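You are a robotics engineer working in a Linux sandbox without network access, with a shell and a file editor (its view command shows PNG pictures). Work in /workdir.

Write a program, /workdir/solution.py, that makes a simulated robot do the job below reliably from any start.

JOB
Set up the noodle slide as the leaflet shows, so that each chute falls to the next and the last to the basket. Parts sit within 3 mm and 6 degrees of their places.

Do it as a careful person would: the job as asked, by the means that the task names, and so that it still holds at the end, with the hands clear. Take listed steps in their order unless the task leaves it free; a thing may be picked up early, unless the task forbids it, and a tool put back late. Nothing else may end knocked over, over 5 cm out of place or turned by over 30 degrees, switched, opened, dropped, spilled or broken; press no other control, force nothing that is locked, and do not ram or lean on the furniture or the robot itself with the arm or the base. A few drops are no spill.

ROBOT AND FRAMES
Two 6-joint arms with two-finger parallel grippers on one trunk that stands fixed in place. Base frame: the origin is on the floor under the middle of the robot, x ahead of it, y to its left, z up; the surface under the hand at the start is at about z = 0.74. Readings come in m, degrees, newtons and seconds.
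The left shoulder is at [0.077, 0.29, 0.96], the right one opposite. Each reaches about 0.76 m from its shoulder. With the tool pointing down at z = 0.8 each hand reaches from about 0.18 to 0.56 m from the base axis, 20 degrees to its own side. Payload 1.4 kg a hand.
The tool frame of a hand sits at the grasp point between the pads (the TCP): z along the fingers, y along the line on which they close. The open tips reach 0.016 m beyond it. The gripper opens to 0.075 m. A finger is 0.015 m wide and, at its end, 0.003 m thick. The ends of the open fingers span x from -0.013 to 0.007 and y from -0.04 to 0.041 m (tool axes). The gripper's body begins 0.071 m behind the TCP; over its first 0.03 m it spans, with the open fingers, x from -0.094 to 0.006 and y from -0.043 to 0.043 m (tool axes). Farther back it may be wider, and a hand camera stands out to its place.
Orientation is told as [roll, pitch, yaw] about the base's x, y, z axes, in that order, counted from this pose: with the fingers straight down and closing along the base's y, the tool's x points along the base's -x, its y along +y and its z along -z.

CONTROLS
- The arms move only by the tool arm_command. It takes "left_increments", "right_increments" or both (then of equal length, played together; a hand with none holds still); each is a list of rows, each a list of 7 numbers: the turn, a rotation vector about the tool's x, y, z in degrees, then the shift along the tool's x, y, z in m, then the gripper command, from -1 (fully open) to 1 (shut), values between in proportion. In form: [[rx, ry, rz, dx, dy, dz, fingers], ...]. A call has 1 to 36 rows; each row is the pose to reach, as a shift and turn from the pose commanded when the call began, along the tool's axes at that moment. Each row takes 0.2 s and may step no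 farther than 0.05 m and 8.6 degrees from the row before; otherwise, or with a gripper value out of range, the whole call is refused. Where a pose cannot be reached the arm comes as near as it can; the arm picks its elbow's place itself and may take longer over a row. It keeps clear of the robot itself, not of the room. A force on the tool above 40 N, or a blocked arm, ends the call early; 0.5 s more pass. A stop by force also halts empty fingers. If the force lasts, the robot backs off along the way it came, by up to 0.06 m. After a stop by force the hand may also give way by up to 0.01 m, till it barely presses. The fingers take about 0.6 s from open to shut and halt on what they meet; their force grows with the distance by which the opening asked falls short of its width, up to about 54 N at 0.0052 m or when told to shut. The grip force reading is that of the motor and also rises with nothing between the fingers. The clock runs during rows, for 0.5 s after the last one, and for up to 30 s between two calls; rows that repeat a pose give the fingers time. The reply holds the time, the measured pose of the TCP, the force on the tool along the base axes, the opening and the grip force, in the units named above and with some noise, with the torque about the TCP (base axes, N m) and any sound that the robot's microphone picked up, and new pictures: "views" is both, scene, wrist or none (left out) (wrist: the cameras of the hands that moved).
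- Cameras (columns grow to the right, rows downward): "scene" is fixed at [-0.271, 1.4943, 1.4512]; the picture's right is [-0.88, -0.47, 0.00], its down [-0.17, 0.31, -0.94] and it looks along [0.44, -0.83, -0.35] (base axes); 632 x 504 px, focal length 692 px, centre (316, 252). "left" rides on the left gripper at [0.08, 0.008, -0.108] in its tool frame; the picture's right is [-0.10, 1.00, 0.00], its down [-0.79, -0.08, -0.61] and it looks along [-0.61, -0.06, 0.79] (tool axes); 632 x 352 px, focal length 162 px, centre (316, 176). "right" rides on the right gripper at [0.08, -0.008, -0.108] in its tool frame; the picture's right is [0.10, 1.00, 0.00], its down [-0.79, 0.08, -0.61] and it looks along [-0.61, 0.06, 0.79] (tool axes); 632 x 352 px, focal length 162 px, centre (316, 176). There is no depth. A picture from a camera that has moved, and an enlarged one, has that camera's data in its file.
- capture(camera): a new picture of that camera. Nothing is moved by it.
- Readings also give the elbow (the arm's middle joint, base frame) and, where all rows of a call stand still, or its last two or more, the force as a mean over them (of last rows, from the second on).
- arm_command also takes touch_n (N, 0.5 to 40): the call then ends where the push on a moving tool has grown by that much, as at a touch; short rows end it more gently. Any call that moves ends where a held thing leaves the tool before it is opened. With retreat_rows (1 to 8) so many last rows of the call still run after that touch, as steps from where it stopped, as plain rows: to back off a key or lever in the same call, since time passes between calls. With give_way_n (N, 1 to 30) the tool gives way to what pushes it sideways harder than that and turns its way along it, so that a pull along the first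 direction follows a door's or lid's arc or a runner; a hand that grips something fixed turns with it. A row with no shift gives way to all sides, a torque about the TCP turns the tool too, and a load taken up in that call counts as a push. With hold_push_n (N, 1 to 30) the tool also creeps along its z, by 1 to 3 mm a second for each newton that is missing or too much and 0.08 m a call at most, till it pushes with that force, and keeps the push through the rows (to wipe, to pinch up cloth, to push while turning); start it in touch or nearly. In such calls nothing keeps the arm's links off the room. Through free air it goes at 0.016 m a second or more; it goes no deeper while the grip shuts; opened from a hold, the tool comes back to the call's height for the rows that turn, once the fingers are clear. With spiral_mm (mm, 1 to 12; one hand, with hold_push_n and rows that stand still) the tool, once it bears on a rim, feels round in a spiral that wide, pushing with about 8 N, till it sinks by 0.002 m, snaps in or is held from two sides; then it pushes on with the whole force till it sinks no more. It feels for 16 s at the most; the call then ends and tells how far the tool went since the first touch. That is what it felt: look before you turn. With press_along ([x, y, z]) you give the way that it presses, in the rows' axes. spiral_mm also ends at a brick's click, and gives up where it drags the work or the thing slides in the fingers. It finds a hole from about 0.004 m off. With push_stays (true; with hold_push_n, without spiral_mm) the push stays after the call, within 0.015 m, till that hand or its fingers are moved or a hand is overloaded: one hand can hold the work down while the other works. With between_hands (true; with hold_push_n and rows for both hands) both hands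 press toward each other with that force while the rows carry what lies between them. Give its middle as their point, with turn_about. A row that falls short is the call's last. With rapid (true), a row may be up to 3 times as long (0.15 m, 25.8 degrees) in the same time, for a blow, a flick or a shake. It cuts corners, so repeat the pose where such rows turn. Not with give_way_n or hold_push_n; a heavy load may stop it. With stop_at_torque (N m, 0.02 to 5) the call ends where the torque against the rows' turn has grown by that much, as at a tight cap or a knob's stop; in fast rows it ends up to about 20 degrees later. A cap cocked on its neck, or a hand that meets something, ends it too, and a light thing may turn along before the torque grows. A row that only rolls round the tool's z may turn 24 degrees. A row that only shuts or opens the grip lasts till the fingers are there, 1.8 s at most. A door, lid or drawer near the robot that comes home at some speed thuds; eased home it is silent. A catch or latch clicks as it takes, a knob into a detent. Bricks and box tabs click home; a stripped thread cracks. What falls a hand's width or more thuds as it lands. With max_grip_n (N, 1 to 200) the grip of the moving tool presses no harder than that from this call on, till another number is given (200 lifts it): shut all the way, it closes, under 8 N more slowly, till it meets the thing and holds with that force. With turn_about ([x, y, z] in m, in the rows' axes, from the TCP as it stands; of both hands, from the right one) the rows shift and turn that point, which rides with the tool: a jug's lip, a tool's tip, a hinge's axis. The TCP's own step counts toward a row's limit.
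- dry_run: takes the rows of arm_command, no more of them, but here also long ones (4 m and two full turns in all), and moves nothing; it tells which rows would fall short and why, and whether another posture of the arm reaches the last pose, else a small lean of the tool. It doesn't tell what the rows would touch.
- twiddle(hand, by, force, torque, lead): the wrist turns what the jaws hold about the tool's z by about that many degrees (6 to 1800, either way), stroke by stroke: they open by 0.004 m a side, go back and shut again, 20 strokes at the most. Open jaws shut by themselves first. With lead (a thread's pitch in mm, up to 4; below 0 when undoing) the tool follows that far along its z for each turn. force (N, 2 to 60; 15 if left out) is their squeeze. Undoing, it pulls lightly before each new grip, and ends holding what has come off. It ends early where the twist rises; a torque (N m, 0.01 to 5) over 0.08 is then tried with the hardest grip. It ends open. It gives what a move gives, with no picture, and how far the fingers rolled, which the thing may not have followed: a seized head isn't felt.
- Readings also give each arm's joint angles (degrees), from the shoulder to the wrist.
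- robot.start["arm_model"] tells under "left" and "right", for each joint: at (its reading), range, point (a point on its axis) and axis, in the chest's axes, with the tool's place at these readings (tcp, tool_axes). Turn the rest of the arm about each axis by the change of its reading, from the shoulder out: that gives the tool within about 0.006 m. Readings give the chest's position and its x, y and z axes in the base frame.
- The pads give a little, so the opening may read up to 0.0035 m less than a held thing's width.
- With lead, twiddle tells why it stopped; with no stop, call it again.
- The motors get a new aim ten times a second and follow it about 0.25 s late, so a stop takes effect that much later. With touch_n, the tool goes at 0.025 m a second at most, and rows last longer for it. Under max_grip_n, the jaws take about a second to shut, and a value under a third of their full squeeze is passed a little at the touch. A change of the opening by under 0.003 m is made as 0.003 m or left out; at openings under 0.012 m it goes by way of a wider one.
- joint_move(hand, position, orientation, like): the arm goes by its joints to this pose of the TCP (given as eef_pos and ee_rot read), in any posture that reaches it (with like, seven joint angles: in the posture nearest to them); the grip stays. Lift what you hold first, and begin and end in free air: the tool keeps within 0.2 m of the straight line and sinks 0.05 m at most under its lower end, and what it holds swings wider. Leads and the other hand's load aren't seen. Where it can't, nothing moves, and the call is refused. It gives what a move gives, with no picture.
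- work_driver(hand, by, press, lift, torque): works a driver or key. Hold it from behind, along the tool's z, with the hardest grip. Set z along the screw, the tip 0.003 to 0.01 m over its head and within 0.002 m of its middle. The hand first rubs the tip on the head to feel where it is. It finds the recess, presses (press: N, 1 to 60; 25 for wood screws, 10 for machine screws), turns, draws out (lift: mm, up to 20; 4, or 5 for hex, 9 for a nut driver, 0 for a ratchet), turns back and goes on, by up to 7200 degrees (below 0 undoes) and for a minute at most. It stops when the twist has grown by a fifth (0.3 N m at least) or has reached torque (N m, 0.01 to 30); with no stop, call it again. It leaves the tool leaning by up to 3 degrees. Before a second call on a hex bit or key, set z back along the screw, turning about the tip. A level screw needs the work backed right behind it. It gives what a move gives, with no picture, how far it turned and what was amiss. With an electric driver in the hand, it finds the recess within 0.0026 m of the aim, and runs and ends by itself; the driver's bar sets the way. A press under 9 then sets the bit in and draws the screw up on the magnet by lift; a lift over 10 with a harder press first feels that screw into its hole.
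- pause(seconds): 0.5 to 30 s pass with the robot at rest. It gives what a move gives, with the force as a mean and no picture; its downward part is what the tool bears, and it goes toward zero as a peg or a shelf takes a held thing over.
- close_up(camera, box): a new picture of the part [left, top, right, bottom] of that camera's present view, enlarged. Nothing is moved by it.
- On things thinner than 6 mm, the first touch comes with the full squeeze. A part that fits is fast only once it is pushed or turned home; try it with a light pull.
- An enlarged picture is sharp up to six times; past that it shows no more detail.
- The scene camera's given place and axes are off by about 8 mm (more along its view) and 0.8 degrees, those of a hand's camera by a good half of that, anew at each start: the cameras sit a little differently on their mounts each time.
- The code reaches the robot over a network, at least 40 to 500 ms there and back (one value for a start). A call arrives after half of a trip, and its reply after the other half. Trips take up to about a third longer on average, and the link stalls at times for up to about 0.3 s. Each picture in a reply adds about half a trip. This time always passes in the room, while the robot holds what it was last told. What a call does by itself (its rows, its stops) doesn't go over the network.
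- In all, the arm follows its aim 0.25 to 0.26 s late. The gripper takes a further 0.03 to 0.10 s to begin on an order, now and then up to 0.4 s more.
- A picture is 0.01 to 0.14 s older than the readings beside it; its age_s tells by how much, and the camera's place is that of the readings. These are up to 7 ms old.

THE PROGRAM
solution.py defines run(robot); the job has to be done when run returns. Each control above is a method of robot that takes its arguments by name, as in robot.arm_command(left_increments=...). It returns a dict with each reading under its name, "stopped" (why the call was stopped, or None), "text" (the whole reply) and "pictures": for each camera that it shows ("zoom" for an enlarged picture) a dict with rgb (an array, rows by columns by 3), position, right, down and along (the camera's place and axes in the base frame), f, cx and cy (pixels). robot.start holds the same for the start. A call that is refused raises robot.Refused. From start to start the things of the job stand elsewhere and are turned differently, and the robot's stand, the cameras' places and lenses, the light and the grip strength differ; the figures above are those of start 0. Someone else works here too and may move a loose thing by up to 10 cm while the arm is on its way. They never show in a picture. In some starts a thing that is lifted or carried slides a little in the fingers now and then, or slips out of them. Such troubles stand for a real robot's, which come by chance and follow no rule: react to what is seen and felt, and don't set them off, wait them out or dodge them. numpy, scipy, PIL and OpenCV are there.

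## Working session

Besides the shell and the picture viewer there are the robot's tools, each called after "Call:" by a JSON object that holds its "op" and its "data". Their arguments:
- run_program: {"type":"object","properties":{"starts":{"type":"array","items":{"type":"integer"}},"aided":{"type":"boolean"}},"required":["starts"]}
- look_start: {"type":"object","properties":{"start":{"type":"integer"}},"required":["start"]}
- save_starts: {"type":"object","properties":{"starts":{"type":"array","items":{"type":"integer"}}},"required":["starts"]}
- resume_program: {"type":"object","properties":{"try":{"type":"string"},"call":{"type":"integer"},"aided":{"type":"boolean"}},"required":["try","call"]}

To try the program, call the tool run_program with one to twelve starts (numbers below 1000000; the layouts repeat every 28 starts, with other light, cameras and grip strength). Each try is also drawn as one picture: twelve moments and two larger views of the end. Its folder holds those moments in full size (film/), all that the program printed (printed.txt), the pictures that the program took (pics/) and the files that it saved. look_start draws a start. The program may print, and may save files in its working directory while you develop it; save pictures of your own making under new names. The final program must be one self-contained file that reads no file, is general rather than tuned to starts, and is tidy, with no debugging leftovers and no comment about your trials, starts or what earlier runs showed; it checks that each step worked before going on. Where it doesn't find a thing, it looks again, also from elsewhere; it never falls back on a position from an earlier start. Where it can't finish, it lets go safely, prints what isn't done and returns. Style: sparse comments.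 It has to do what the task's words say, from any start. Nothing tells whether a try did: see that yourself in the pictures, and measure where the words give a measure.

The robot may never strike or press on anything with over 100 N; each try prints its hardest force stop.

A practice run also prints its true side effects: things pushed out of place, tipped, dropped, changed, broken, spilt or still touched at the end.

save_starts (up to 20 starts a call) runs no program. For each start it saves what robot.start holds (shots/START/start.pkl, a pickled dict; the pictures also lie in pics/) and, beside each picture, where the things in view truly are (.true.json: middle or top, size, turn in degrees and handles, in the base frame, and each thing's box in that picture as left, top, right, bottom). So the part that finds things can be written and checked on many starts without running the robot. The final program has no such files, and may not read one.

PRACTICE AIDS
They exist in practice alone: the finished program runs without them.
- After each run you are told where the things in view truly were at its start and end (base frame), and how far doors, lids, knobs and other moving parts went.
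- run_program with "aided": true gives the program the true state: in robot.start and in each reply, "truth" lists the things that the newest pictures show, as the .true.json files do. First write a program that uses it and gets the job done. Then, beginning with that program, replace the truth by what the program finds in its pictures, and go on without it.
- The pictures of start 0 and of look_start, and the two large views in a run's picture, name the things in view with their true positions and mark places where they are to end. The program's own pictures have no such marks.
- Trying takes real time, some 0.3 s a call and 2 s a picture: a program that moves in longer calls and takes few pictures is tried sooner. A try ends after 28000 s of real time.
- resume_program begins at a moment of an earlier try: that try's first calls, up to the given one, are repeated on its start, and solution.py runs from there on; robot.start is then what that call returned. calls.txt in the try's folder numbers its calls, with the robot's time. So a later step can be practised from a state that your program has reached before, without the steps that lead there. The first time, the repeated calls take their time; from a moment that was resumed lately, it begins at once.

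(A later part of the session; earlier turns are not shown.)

View /workdir/tmp/a.png

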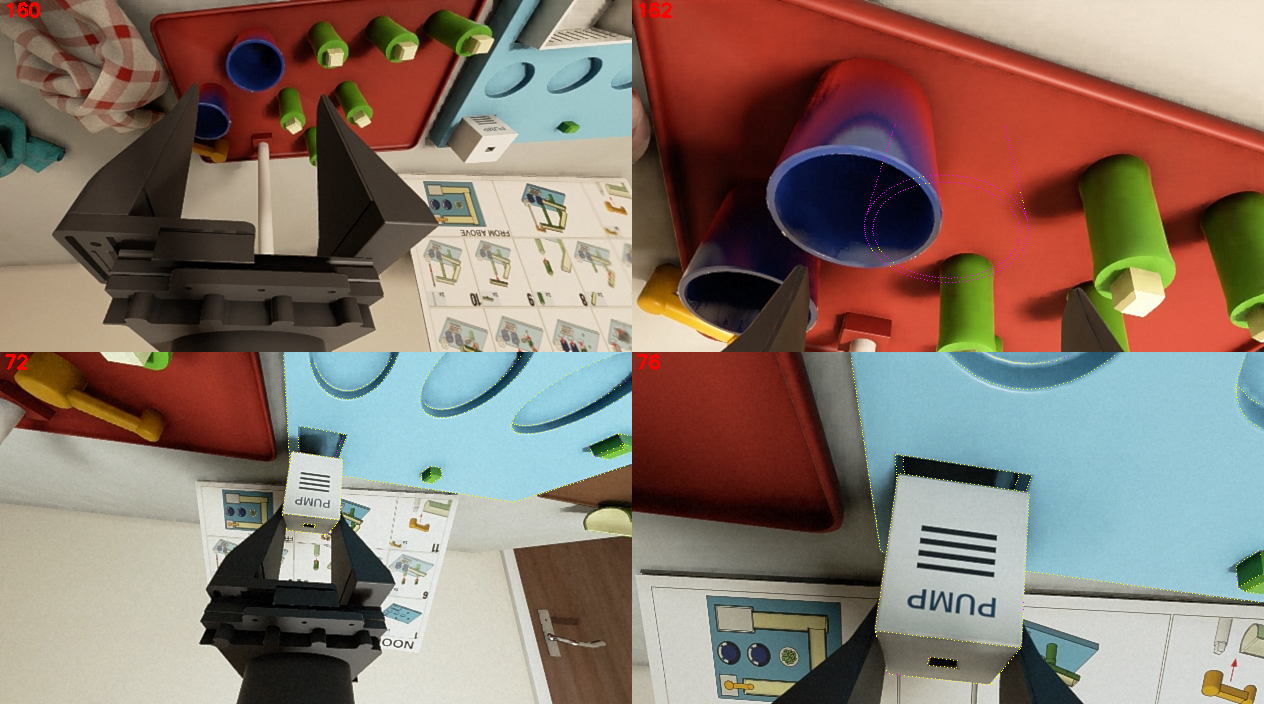

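```bash
cd /workdir && ls && wc -l src/*.py && cat mk.sh
```

```text
lg
mk.sh
old
pics
runs
shots
sm
solution.py
src
start0
tmp
   148 src/arm.py
    39 src/colour.py
    54 src/dev.py
   327 src/fit.py
   591 src/job.py
   155 src/kin.py
   245 src/parts.py
   135 src/plan.py
   184 src/seek.py
   118 src/shape.py
    91 src/xa.py
  2087 total
#!/bin/sh
# mk.sh [final] : builds solution.py
cd /workdir/src
ALL="kin shape colour fit parts arm seek plan job"
if [ "$1" = final ]; then for n in $ALL; do cat $n.py; done | grep -v '#DBG' > ../solution.py
else for n in ${*:-$ALL} dev; do cat $n.py; done > ../solution.py; fi
```

```bash
cd /workdir && cat src/job.py
```

```text
# ----------------------------------------------------------------------- the job

PATIENCE = 40
OVERVIEW = [140, 0, 492, 196]
VANTAGES = (0.34, 0.06), (0.47, 0.15), (0.34, 0.26), (0.5, 0.33), (0.34, 0.42), (0.47, 0.51)
GLANCES = (-0.08, 0.08, 0.92, -70, 5), (-0.12, 0, 0.92, 20, 10), (-0.14, 0.03, 0.89, -20, 45), (-0.03, 0.03, 0.9, -10, 30)


def misfit(T, seat):
    """Shift and turn from the seat to T, in the room's axes."""
    return np.r_[T[:3, 3] - seat[:3, 3], rotvec(T[:3, :3] @ seat[:3, :3].T)]


def displaced(T, d):
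    return pose(rot(d[3:]) @ T[:3, :3], T[:3, 3] + d[:3])


class Descent:
    """Takes the load straight down to its seat, a function that tells where that is by what is known now."""
    ERRORS = grid(*[np.linspace(-0.003, 0.003, 13)] * 2, [0])

    def __init__(self, arm, seat, entry, slack):
        self.arm, self.seat, self.entry, self.slack = arm, seat, entry, slack
        self.bias, self.aim, self.entered, self.height, self.runs = np.zeros(6), np.zeros(3), np.zeros(3), 0.0, 0
        self.odds, self.grip = np.exp(-0.5 * (norm(self.ERRORS) / 0.0012) ** 2), arm.held.T

    def miss(self):
        return misfit(self.arm.held.place(), moved(self.seat(), self.aim))

    def aligned(self, leave):
        return norm(self.miss()[:2]) < leave * self.slack and norm(self.miss()[3:]) < leave * rad(3)

    def move(self, *heights, rest=4):
        tools = [displaced(moved(self.seat(), self.aim + h * EZ), self.bias) @ inv(self.arm.held.T) for h in heights]
        if norm(offset(self.arm.fk(self.arm.solve(tools[-1])) @ self.arm.hand.T @ self.arm.fingers.T, tools[-1])[:3]) > 0.003:
            raise Setback('the place is out of reach')
        self.height = heights[-1]
        self.arm.straight(*tools, pace=0.006, rest=rest)

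    def line_up(self, look):
        """Ends just above the rim. The joints stick, so each correction takes a fresh run-up."""
        for n in range(24):
            height, leave = self.entry + (0.0045 if self.runs else 0.01), 0.35 + 0.02 * n
            self.move(height + 0.014, height)
            self.runs += 1
            say('  rehearse', 1000 * height, mmdeg(self.miss()), self.aligned(leave), self.arm.force)  #DBG
            if look and self.runs > 1 and self.aligned(leave + 0.3):
                look()
                look = None
            error = self.miss() - np.r_[height * EZ, 0, 0, 0]
            if norm(error[:3]) > 0.012:
                raise Setback('the hand does not come to the place')
            if self.runs > 1 and self.aligned(leave) and self.miss()[2] > self.entry + 0.0005:
                while self.aligned(leave + 0.15) and self.miss()[2] > self.entry + 0.002 and self.height > self.entry - 0.004:
                    self.move(self.height - 0.003, rest=3)
                    say('  creep', 1000 * self.height, mmdeg(self.miss()), self.arm.force)  #DBG
                if self.aligned(leave + 0.15):
                    return
            self.bias -= error * max(1 / self.runs, 0.35, min(norm(error[:2]) / 0.004, 0.8))

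    def press(self, push):
        """Goes down till home or held up."""
        lag, self.entered = self.miss()[2] - self.height, self.miss()[:3] * (EX + EY) + self.aim
        self.grip = self.arm.held.T
        while self.miss()[2] > 0.0005 and self.miss()[2] - self.height < lag + push:
            lag = min(lag, self.miss()[2] - self.height)
            self.move(self.height - 0.003, rest=2)
            say('  step', 1000 * self.height, mmdeg(self.miss()), self.arm.force)  #DBG
            if norm(self.miss()[:2]) > self.slack + (0.001 if self.miss()[2] > self.entry - 0.003 else 0.0025):
                break

    def left(self):
        """How far the highest point of the load's foot still has to go."""
        kind = self.arm.held.kind
        return self.miss()[2] + norm(self.miss()[3:5]) * (0.005 if kind.pegged else kind.shape.high[1])

    def back_off(self):
        """After coming down on the rim: aims at where the opening is now likeliest to be."""
        part = self.arm.held
        raised = np.cross(EZ, misfit(part.place(), part.parent.place() @ self.grip)[3:]) * (not part.kind.pegged)
        say('  BLOCKED', 1000 * self.entered[:2], deg(raised[:2]))  #DBG
        self.move(self.entry + 0.015)
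        self.odds *= 1 - 0.95 * self.chance(self.entered)
        if norm(raised) > rad(2):
            self.odds *= 0.05 + ramp((self.entered + self.ERRORS) @ unit(raised), 0, self.slack)
        self.aim = self.ERRORS[(self.chance(self.ERRORS[:, None]) @ self.odds).argmax()]

    def chance(self, d):
        """Of going in when this far off, for each error that the measurement may have."""
        return ramp(norm(d + self.ERRORS), 1.4 * self.slack, 0.3 * self.slack)


class Job:
    def __init__(self, robot):
        self.belief, self.rng = Belief(), np.random.default_rng(0)
        self.arms = [Arm(robot, side, self.belief) for side in ('left', 'right')]
        camera = Body(camera_of(robot.start['pictures']['scene']))
        self.scene = Eye(robot, 'scene', self.belief.add(camera, spread([0.008, 0.008, 0.015], 0.8)))
        self.base, self.slots = Part(BASE, np.eye(4)), leaflet_steps()
        self.things, self.shunned, self.surveys, self.stop, self.origin = [], [], 0, None, None
        self.stale, self.fresh, self.lost, self.checked, self.tries, self.rocks = True, False, False, False, 0, 0

    def solids(self, without=None):
        return FURNITURE + [block for thing in self.things if thing is not without for block in thing.solids()]

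    def fitted(self):
        return [slot.part for slot in self.slots if slot.part]

    def loose(self):
        return [thing for thing in self.things if thing.kind in STOCK and thing.parent is None]

    def support(self, slot):
        return slot.on.part if slot.on else self.base

    def seat(self, slot):
        """Where the slot is now; the way round is taken from the base, for its support may have gone in turned."""
        T, home = self.support(slot).place(), self.base.place() @ (slot.on.home if slot.on else np.eye(4))
        turned_back = T @ self.support(slot).kind.turns
        return turned_back[norm(offset(home, turned_back)[:, 3:]).argmin()] @ slot.T

    def go(self, arm, goal):
        for other in self.arms:
            if other is not arm and np.abs(other.q - other.parking).max() > rad(8):
                self.travel(other, other.parking)
        self.travel(arm, goal)

    def travel(self, arm, goal):
        for margin in 0.022, 0.014, 0.007:
            path = route(arm, goal, max(arm.width, arm.opening), self.solids(arm.held), margin, self.rng)
            if path is not None:
                say('  go', arm.side, len(path), margin, where(arm.fk(goal)))  #DBG
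                return arm.follow(*path[:, None])
        raise Setback('no clear way')

    def vantage(self, arm, p, heading, lean):
        """Takes the camera to look from about there; False if that cannot be done."""
        q = arm.ik(pose(hand_axes(rad(heading), rad(lean + np.arange(0, 45, 3))), np.add(p, np.outer([0, 0.04, 0.08], EZ))[:, None]))
        q = q[arm.margin(q) > rad(6)]
        q = q[gaps(arm, q, OPEN, self.solids()) > 0.025] if len(q) else q
        if len(q):
            arm.opening = OPEN
            self.go(arm, q[0])
        return len(q) > 0

    def scene_view(self, points):
        self.belief.loosen(self.scene.camera, spread(0.0003, 0.02))
        screen = [b for a in self.arms for b in (a.hand, a.fingers, Body(np.eye(4), CAMERA_HOUSING, a.hand))]
        return View(self.scene.picture(self.scene.whole.box_round(points)), self.scene.camera, self.scene.whole.grey, screen)

    def look(self, views, sought, reaches):
        self.belief.fit(views, self.things, sought, reaches)
        snap(self, views, sought)  #DBG

    # ---- getting the bearings

    def find_base(self, view):
        blue = likeness(view.smooth, view.grey)[..., BLUE] > 0.6
        labels, count = ndimage.label(ndimage.binary_opening(blue, np.ones((3, 3))))
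        before, tries = self.belief.save(), []
        for label in 1 + np.argsort(-np.bincount(labels.ravel())[1:])[:2]:
            points = view.on_level(np.argwhere(labels == label)[:, ::-1], TABLE + 0.015)
            middle, _, angle = cv2.minAreaRect(points[:, :2].astype(np.float32))
            for turn in range(4):
                self.base.T = upright((*middle, TABLE), rad(angle + 90 * turn))
                self.belief.add(self.base, spread([0.03, 0.03, 0.0002], [0.03, 0.03, 8]))
                self.belief.fit([view], [self.base] + self.fitted(), [self.base], (60, 30, 12, 4))
                tries.append((self.base.match * (self.base.seen > 150), self.belief.save()))
                self.belief.restore(before)
        match, best = max(tries + [(0, before)], key=lambda t: t[0])
        say('base', [round(t[0], 2) for t in tries])  #DBG
        self.belief.restore(best if match > 0.7 else before)
        return match > 0.7

    def calibrate(self):
        """Learns the errors of joints and cameras by looking at the base from several sides."""
        for arm in self.arms:
            for x, y in (0.33, 0.1), (0.3, 0), (0.38, 0.2):
                self.vantage(arm, (x, y * arm.sign, 1.01), -20 * arm.sign, 15)
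                if self.things or self.find_base(arm.view(box=[105, 0, 527, 234])):
                    break
            else:
                raise Setback('the base is not to be seen')
            self.things = [self.base]
            self.look([arm.view(self.base.corners(0.03))], [self.base], (60, 30, 12, 4))
            x, y = self.base.T[:2, 3]
            for dx, dy, z, heading, lean in GLANCES:
                if self.vantage(arm, (x + dx, y + dy * arm.sign, z), heading * arm.sign, lean):
                    self.look([arm.view(self.base.corners(0.02))], [self.base], (40, 16, 6, 3))
            view = arm.view(apply(arm.tool, CORNERS * (0.01, 0.05, 0.02)))
            view.screen = []
            self.belief.fit([view], [arm.fingers], [arm.fingers], (24, 10, 4))
            say('calibrated', arm.side, self.base.match, arm.fingers.match, deg(arm.joints.error), where(self.base.T))  #DBG
            self.vantage(arm, (0.34, 0.06 * arm.sign, 1.01), 0, 15)

    def check_base(self):
        for arm in self.arms:
            self.travel(arm, arm.parking)
        before = self.belief.save()
        self.belief.loosen(self.base, spread([0.002, 0.002, 0], [0, 0, 0.5]))
        self.look([self.scene_view(self.base.corners(0.05))], [self.base], (60, 24, 10, 4))
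        say('scene', self.base.match, self.base.seen, where(self.base.T))  #DBG
        if self.base.match < 0.6:
            self.belief.restore(before)
            self.find_base(self.scene_view(self.base.corners(0.12)))
        self.lost = False

    def look_round(self, vantages):
        """Views from above, each with a camera of its own that stays where it was."""
        self.check_base()
        views = []
        for arm in self.arms:
            for x, y in vantages + self.rng.uniform(-0.03, 0.03, (len(vantages), 2)) * (self.surveys > 0):
                if self.vantage(arm, (x, y * arm.sign, 1.01), 0, 15):
                    views.append(arm.view(box=OVERVIEW))
                    self.look(views[-1:], [self.base], (16, 8, 3))
                    views[-1].camera = self.belief.freeze(arm.eye.camera)
                    views[-1].screen = [Body(inv(arm.eye.camera.T), b.shape, views[-1].camera) for b in (arm.hand, arm.fingers)]
            self.travel(arm, arm.parking)
        self.forget(*self.loose())
        self.review(views + [self.scene_view(np.r_[self.base.corners(0.08), self.base.corners() + 0.26 * EZ])])
        self.belief.drop(*[view.camera for view in views])
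        return views

    def survey(self):
        """Finds the trays, the leaflet and all parts that are not in place."""
        survey = Survey(self.look_round(VANTAGES), (0.2, -0.75), (0.85, 0.8))
        self.things = [thing for thing in self.things if thing.kind not in FIXTURES]
        for kind in FIXTURES + (CHUTE, POST, CUP, BASKET, PUMP, SPOUT, DISH, RISER):
            missing = STOCK.get(kind, 1) - sum(thing.kind is kind for thing in self.things)
            find(survey, self.things, kind, missing, 0.6 if self.surveys % 2 == 0 else 0.5)
        self.surveys, self.stale, self.fresh = self.surveys + 1, False, True

    def forget(self, *parts):
        self.belief.drop(*parts)
        self.things = [thing for thing in self.things if thing not in parts]

    def lose(self, arm):
        self.forget(arm.held)
        arm.held, self.stale = None, True

    def seated(self, slot, part):
        """Whether the part has gone home; if so, it is from now on taken to ride on its support."""
        homes = self.seat(slot) @ part.kind.turns
        home = homes[norm(offset(homes, part.place())[:, 3:]).argmin()]
        d = offset(home, part.place())
        say('  seated?', slot.name, mmdeg(d), part.match, part.seen, true_of(part, self.base))  #DBG
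        if norm(d[:2]) > 0.005 or d[2] > 0.0028 or norm(d[3:5]) > part.kind.play[3] + rad(4) or abs(d[5]) > rad(8) and not part.kind.round:
            return False
        if part.kind is SPOUT:  #DBG
            say('  riser leans', mmdeg(offset(slot.on.part.home, slot.on.part.T)))  #DBG
        if part.kind is SPOUT and self.rocks < 4 and tilt_of(slot.on.part.T) > rad(1.2):
            return False
        self.belief.hang(part, self.support(slot))
        part.home = inv(part.parent.place()) @ home
        return True

    def rest(self, *parts):
        """Parts that have gone home keep within the play of their places."""
        for part in parts:
            part.T = nudge(part.home, np.clip(offset(part.home, part.T), -part.kind.play, part.kind.play))
            self.belief.add(part, np.diag(0.6 * part.kind.play) ** 2)

    def take_stock(self, slot, views):
        """Looks for a part in or on a slot; False if there is none."""
        seat = self.seat(slot)
        doubt = level_doubt(seat, [0.001, 0.001, 0.002], [1.5, 1.5, 2]) + spread(0, np.r_[deg(slot.kind.play[3:5]) / 2, 0])
        snug = doubt * np.outer(*[[1, 1, 0.2, 1, 1, 1]] * 2)
        part = settle(views, self.things, Part(slot.kind, seat), [seat], snug, (16, 8, 4))
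        proud = settle(views, self.things, Part(slot.kind, seat), moved(seat, np.outer([0.25, 0.6, 1], slot.kind.entry * EZ)), doubt, (16, 8, 4))
        say('  snug/proud', part.detail, proud.detail, mmdeg(offset(seat, proud.T)))  #DBG
        part, doubt = (proud, doubt) if proud.detail > part.detail + 0.03 else (part, snug)
        say('  stock', slot.name, part.match, part.seen)  #DBG
        if part.match < 0.5 or part.seen < 40:
            return False
        self.things.append(self.belief.add(part, doubt))
        self.look(views, [part] + self.support(slot).chain(), (5, 3))
        if self.seated(slot, part):
            self.rest(part)
            slot.part = part
        return True

    def review(self, views):
        """Goes through the slots, from the bottom up, to see which are filled."""
< truncated lines 286-310 >
... upright((0, 0, 0), rad([0, 30, -30] if len(part.kind.turns) == 4 else [0, 180] if part.kind is CHUTE else [0]))
        doubt = level_doubt(before, [0.005, 0.005, 0.0012], [1, 1, 6]) + spread(0, [0, 0, 8])
        settle([view], self.things, part, before @ turns, doubt, (40, 20, 8, 4))
        if part.match < 0.85:
            say('  tight', part.match, part.detail)  #DBG
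            leaning = tumble([view], self.things, part)
            doubt = doubt if leaning is None else leaning
        say('  inspect', part.match, part.seen, mmdeg(offset(before, part.T)), where(part.T), true_of(part, self.base))  #DBG
        if part.match < 0.5 or norm(offset(before, part.T)[:3]) > 0.03:
            snap(self, [view], [part])  #DBG
            part.T = before
            raise Setback('the %s is not where it was' % part.kind.name)
        self.belief.add(part, doubt)
        self.look([view], [part], (6, 3))
        near = [other for other in self.loose() if other is not part and norm((other.T - part.T)[:2, 3]) < 0.17]
        if near and not self.fresh:
            view = arm.view(np.concatenate([other.corners(0.01) for other in near]))
            for other in near:
                copy = settle([view], [t for t in self.things if t is not other], Part(other.kind, other.T), [other.T],
                              level_doubt(other.T, [0.004, 0.004, 0.001], [1, 1, 5]), (16, 8, 4))
                say('  near', other.kind.name, copy.match, copy.seen)  #DBG
                if copy.seen > 50 and copy.match < 0.35:
                    raise Setback('the %s has been moved' % other.kind.name)

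    def pick(self, arm, part, g):
        kind = part.kind
        arm.opening = kind.openings[g]
        self.go(arm, arm.solve(part.T @ kind.grasps[g] @ shift(z=-BACK)))
        before, view, saved = part.T, arm.view(part.corners(0.015)), self.belief.save()
        self.belief.loosen(part, level_doubt(part.T, [0.0015, 0.0015, 0.0008], 0.3))
        self.look([view], [part], (24, 10, 4))
        if part.match < 0.7:
            other, doubt = Part(kind, before), level_doubt(before, 0.004, 4)
            others = [t for t in self.things if t is not part]
            cast_about([view], others + [other], other, doubt, 60)
            say('  wide', part.match, part.detail)  #DBG
            if settle([view], others, other, [other.T], doubt, (10, 4)).detail > part.detail + 0.05:
                self.belief.restore(saved)
                part.T = other.T
                self.belief.add(part, doubt)
                self.look([view], [part], (6, 3))
        change, tool = offset(before, part.T), part.T @ kind.grasps[g]
        say('  close', part.match, part.seen, mmdeg(change), where(part.T), true_of(part, self.base))  #DBG
        if part.match < 0.5:
            self.shunned.append((arm, before @ kind.grasps[g]))
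            self.belief.restore(saved)
            self.belief.drop(part)
            raise Setback('the %s is not seen clearly' % kind.name)
        if norm(change[:3]) > 0.007 or norm(change[3:]) > rad(5):
            return
        self.shunned.append((arm, tool))
        near = tool @ shift(z=-0.025)
        arm.straight(near, pace=0.012, rest=3)
        bias = -misfit(arm.tool, near)
        for _ in range(3):
            arm.straight(displaced(tool, bias), pace=0.006, rest=3)
            miss = misfit(arm.tool, tool)
            say('  reach', mmdeg(bias), mmdeg(miss))  #DBG
            if norm(miss[:3]) < 0.002:
                break
            bias -= 0.7 * miss
        arm.grip(0, kind.force)
        say('  width', 1000 * arm.width, 1000 * kind.widths[g])  #DBG
        if abs(arm.width - kind.widths[g]) > 0.005 or arm.width < 0.0006:
            arm.grip(kind.openings[g])
            self.belief.drop(part)
            raise Setback('the %s is not in the fingers' % kind.name)
        arm.held, arm.held_width, self.origin, self.fresh, self.tries = part, arm.width, part.T, False, 0
        self.belief.hang(part, arm.fingers)
        self.belief.loosen(part, felt_at(part.T, spread([0.0008, 0.002, 0.0005], [2, 0.7, 2])))
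        before = part.T
        self.look([arm.view(part.corners(0.005))], [part], (20, 10, 4))
        say('  gripped', part.match, mmdeg(offset(inv(before), inv(part.T))), sd(self.belief.doubt_of(part, arm.fingers)))  #DBG
        arm.straight(moved(displaced(tool, bias), (kind.entry + LIFT) * EZ), pace=0.008, rest=0)

    def check_hold(self, arm, view):
        """Finds the load anew if it has slid in the fingers."""
        part, tries = arm.held, []
        before, pixels = part.T, view.project(part.corners())
        slide = level_doubt(part.place(), [0.001, 0.001, 0.003], 0) + felt_at(part.T, spread([0.002, 0.0003, 0.002], [1.5, 5, 1.5]))
        down = np.r_[-part.place()[2, :3], 0, 0, 0]
        for n, reach in enumerate([0, 24, 70] + [40] * 24):
            if n > 2:
                if max(t[1] for t in tries) > 0.75:
                    break
                part.step(self.rng.multivariate_normal(down * self.rng.uniform(0, 0.022), 2 * slide))
            if reach:
                cast_about([view], self.things, part, slide * (reach / 35) ** 2, reach)
            fit([view], self.things, [part], [part], slide / 4, (8, 4) if reach else (4, 3))
            slid = norm(view.project(part.corners()) - pixels).mean() / view.f * 0.13 > 0.001
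            tries.append((part.detail - 0.05 * (reach > 0), part.match, slid, part.T))
            part.T = before
        _, match, slid, after = max(tries, key=lambda t: t[0])
        say('  in hand', np.array([t[0] for t in tries[:3]]), len(tries), match, 'SLID' * int(slid), mmdeg(offset(inv(before), inv(after))))  #DBG
        if match < 0.3:
            snap(self, [view], [part])  #DBG
            if arm.width < min(0.004, arm.held_width / 2):
                self.lose(arm)
            raise Setback('the %s is not to be seen in the fingers' % part.kind.name)
        part.T = after if slid else before
        self.belief.loosen(part, slide * (1 if slid else 0.01))

    def measure(self, arm, seat, supports, first=False):
        """Measures the load against its place, with the hand's camera and the scene's."""
        part = arm.held
        points = np.r_[part.corners(0.006), apply(seat, CORNERS * 0.025)]
        views = [arm.view(points), self.scene_view(points)] + ([arm.view(self.base.corners(0.01))] if first else [])
        self.belief.loosen(self.base, spread([0.0003, 0.0003, 0], [0, 0, 0.1]))
        self.check_hold(arm, views[0])
        saved = self.belief.save()
        for reaches in (24, 10, 5, 3) if first else (10, 5, 3), (80, 30, 12, 4):
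            self.look(views, [part] + supports, reaches)
            say('  measured', *['%.2f/%d' % (b.match, b.seen) for b in [part] + supports], sd(self.belief.doubt_of(part, supports[0])), true_of(part, self.base))  #DBG
            if all(body.seen < 100 or body.match > 0.4 for body in supports):
                return
            self.belief.restore(saved)
        self.stale = self.lost = True
        raise Setback('the place of the %s is not where it was' % part.kind.name)

    def shaken(self, arm, supports):
        self.belief.loosen(arm.hand, spread(0.001, 0.3))
        self.belief.loosen(self.base, spread([0.001, 0.001, 0], [0, 0, 0.3]))
        self.rest(*supports[:-1])

    def insert(self, arm, seat, supports):
        kind = arm.held.kind
        descent = Descent(arm, seat, kind.entry, kind.slack)
        self.measure(arm, seat(), supports, first=True)
        for _ in range(6):
            descent.line_up(lambda: self.measure(arm, seat(), supports))
            descent.press(0.006 if kind.pegged else 0.004)
            self.shaken(arm, supports)
            self.measure(arm, seat(), supports)
            say('  pressed', mmdeg(descent.miss()), 1000 * descent.left())  #DBG
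            if descent.left() < kind.entry - 0.004:
                return
            descent.back_off()
            self.shaken(arm, supports)
        raise Setback('the %s does not go in' % kind.name)

    def rock(self, arm, slot):
        """The spout's weight tips the riser in its socket, unless that has been rocked back first."""
        riser = self.support(slot)
        riser.T, self.rocks = riser.home, self.rocks + 1
        seat, foot = self.seat(slot), apply(riser.place(), PEG_HEIGHT / 1000 * EZ)
        R = about(seat[:3, 1], -rad(4.5))
        tool = displaced(arm.target, -misfit(arm.held.place(), seat) * (1, 1, 0, 1, 1, 1))
        arm.straight(pose(R, foot - R @ foot) @ tool, pace=0.003, rest=3)
        say('  rocked', mmdeg(offset(seat, arm.held.place())), arm.force)  #DBG
        for _ in range(4):
            arm.straight(tool, pace=0.003, rest=3)
            miss = misfit(arm.held.place(), seat)[:3] * (EX + EY)
            say('  back', mmdeg(offset(seat, arm.held.place())), arm.force)  #DBG
            if norm(miss) < 0.0012:
                break
            tool = moved(tool, -0.7 * miss)

    def set_down(self, arm, spot):
        descent = Descent(arm, spot, 0.0045, 0.01)
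        self.check_hold(arm, arm.view(arm.held.corners(0.006)))
        descent.line_up(None)
        descent.press(0.003)

    def put(self, arm, slot, aside=False):
        """Takes the load to its slot or its planned stop; failing that, to any free place."""
        part, kind = arm.held, arm.held.kind
        solids, openings = self.solids(part), np.minimum(arm.held_width + np.array([0.019, 0.011]), OPEN)
        lay_flat = apply(self.origin, part.shape.points)[:, 2].min() < TABLE + 0.008 and kind is not RISER
        choices = [lambda: [self.stop], lambda: [self.origin] * int(lay_flat),
                   lambda: spots(part, self.things, kind.rests[:kind is not RISER]), lambda: spots(part, self.things, kind.rests[1:]),
                   lambda: spots(part, self.things, [kind.resting(hand_axes(0, rad(20)) @ part.T[:3, :3])])]
        for stops in (choice() for choice in choices[aside:]):
            if stops:
                seats = np.array([self.seat(slot) if stop is None else stop for stop in stops])[:, None] @ kind.turns
                tools = (seats @ inv(part.T)).reshape(-1, 4, 4)
                costs = np.array([rate(arm, tools, np.full(len(tools), o), kind.entry, solids) for o in openings]) + [[0], [2]]
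                costs += 0.3 * norm(np.nan_to_num(arm.ik(tools))[:, 4:])
                if np.isfinite(costs.min()):
                    break
        else:
            raise Setback('nowhere to put the %s' % kind.name)
        o, n, k = np.unravel_index(costs.argmin(), (2,) + seats.shape[:2])
        stop = stops[n]
        say('put', slot.name, 'slot' if stop is None else where(stop), costs.min())  #DBG

        def seat():
            return (self.seat(slot) if stop is None else stop) @ kind.turns[k]

        self.go(arm, arm.solve(moved(seat(), (kind.entry + LIFT) * EZ) @ inv(part.T)))
        if stop is None:
            self.insert(arm, seat, self.support(slot).chain())
            if kind is SPOUT:
                self.rock(arm, slot)
        else:
            self.set_down(arm, seat)
        left_at = part.place()
        arm.grip(openings[o])
        arm.held = None
        self.belief.drop(part)
        part.parent, part.T = None, left_at if stop is None else seat()
        arm.straight(arm.tool @ shift(z=-BACK), pace=0.012)
        if stop is None:
            self.confirm(arm, slot, part)

    def confirm(self, arm, slot, part):
        points, supports = part.corners(0.02), self.support(slot).chain()
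        views = [arm.view(points), self.scene_view(points)]
        self.shaken(arm, supports)
        self.look(views, supports, (40, 16, 8, 4))
        self.forget(part)
        if not self.take_stock(slot, views):
            self.things.append(part)
        self.shunned = []
        if not slot.part:
            raise Setback('the %s is not seated' % part.kind.name)

    def advance(self, slot):
        self.checked = False
        for arm in self.arms:
            if arm.held:
                self.tries += 1
                if self.lost and self.tries < 3:
                    return self.check_base()
                return self.put(arm, slot, aside=self.lost or self.tries > (8 if slot.kind is RISER else 3))
        if self.stale:
            return self.survey()
        parts = [part for part in self.loose() if part.kind is slot.kind]
        astray = [part for part in parts if level_at(part.corners(), [self.base]) > TABLE and part.corners()[:, 2].min() > TABLE + 0.004]
        cost, stage = plan(self.arms, self.things, astray or parts, self.seat(slot), self.shunned)
        if stage is None:
            raise Setback('no %s within reach' % slot.kind.name)
        part, arm, g, self.stop = stage
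        say('PICK' if part in self.belief.bodies else '  aim', self.slots.index(slot), slot.name, arm.side, cost, where(part.T), 'lean', deg(np.arccos(-0.9999 * (part.T @ part.kind.grasps[g])[2, 2])), 1000 * part.kind.widths[g], self.stop is not None and where(self.stop))  #DBG
        if part in self.belief.bodies:
            self.pick(arm, part, g)
        else:
            self.inspect(arm, part)

    def recover(self):
        """Gets the hands clear; with nothing in them, everything is looked at anew."""
        for arm in self.arms:
            if arm.held and arm.width < arm.held_width - min(0.005, arm.held_width / 2):
                self.lose(arm)
        self.stale = self.stale or not any(arm.held for arm in self.arms)
        for arm in self.arms:
            if gaps(arm, arm.q[None], arm.width, self.solids(arm.held), arm.held)[0] < 0.005:
                arm.straight(moved(arm.tool, LIFT * EZ) if arm.held else arm.tool @ shift(z=-BACK), pace=0.008)

    def work(self):
        setbacks, troubled = 0, False
        while setbacks < PATIENCE:
            slot = next((slot for slot in self.slots if not slot.part), None)
            try:
                if troubled:
                    troubled = False
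                    self.recover()
                elif not self.things:
                    self.calibrate()
                elif slot:
                    self.advance(slot)
                elif not self.checked:
                    self.look_round(VANTAGES[:3])
                    self.checked = True
                else:
                    return
            except Setback as why:
                say('SETBACK', why)  #DBG
                setbacks, troubled = setbacks + 1, True
        self.let_go(slot)
        print('Not in place:', ', '.join(slot.name for slot in self.slots if not slot.part))

    def let_go(self, slot):
        for arm in sorted(self.arms, key=lambda arm: not arm.held) * 3:
            with contextlib.suppress(Setback):
                self.recover()
                if arm.held:
                    self.put(arm, slot, aside=True)
                self.travel(arm, arm.parking)


def run(robot):
    Job(robot).work()
```

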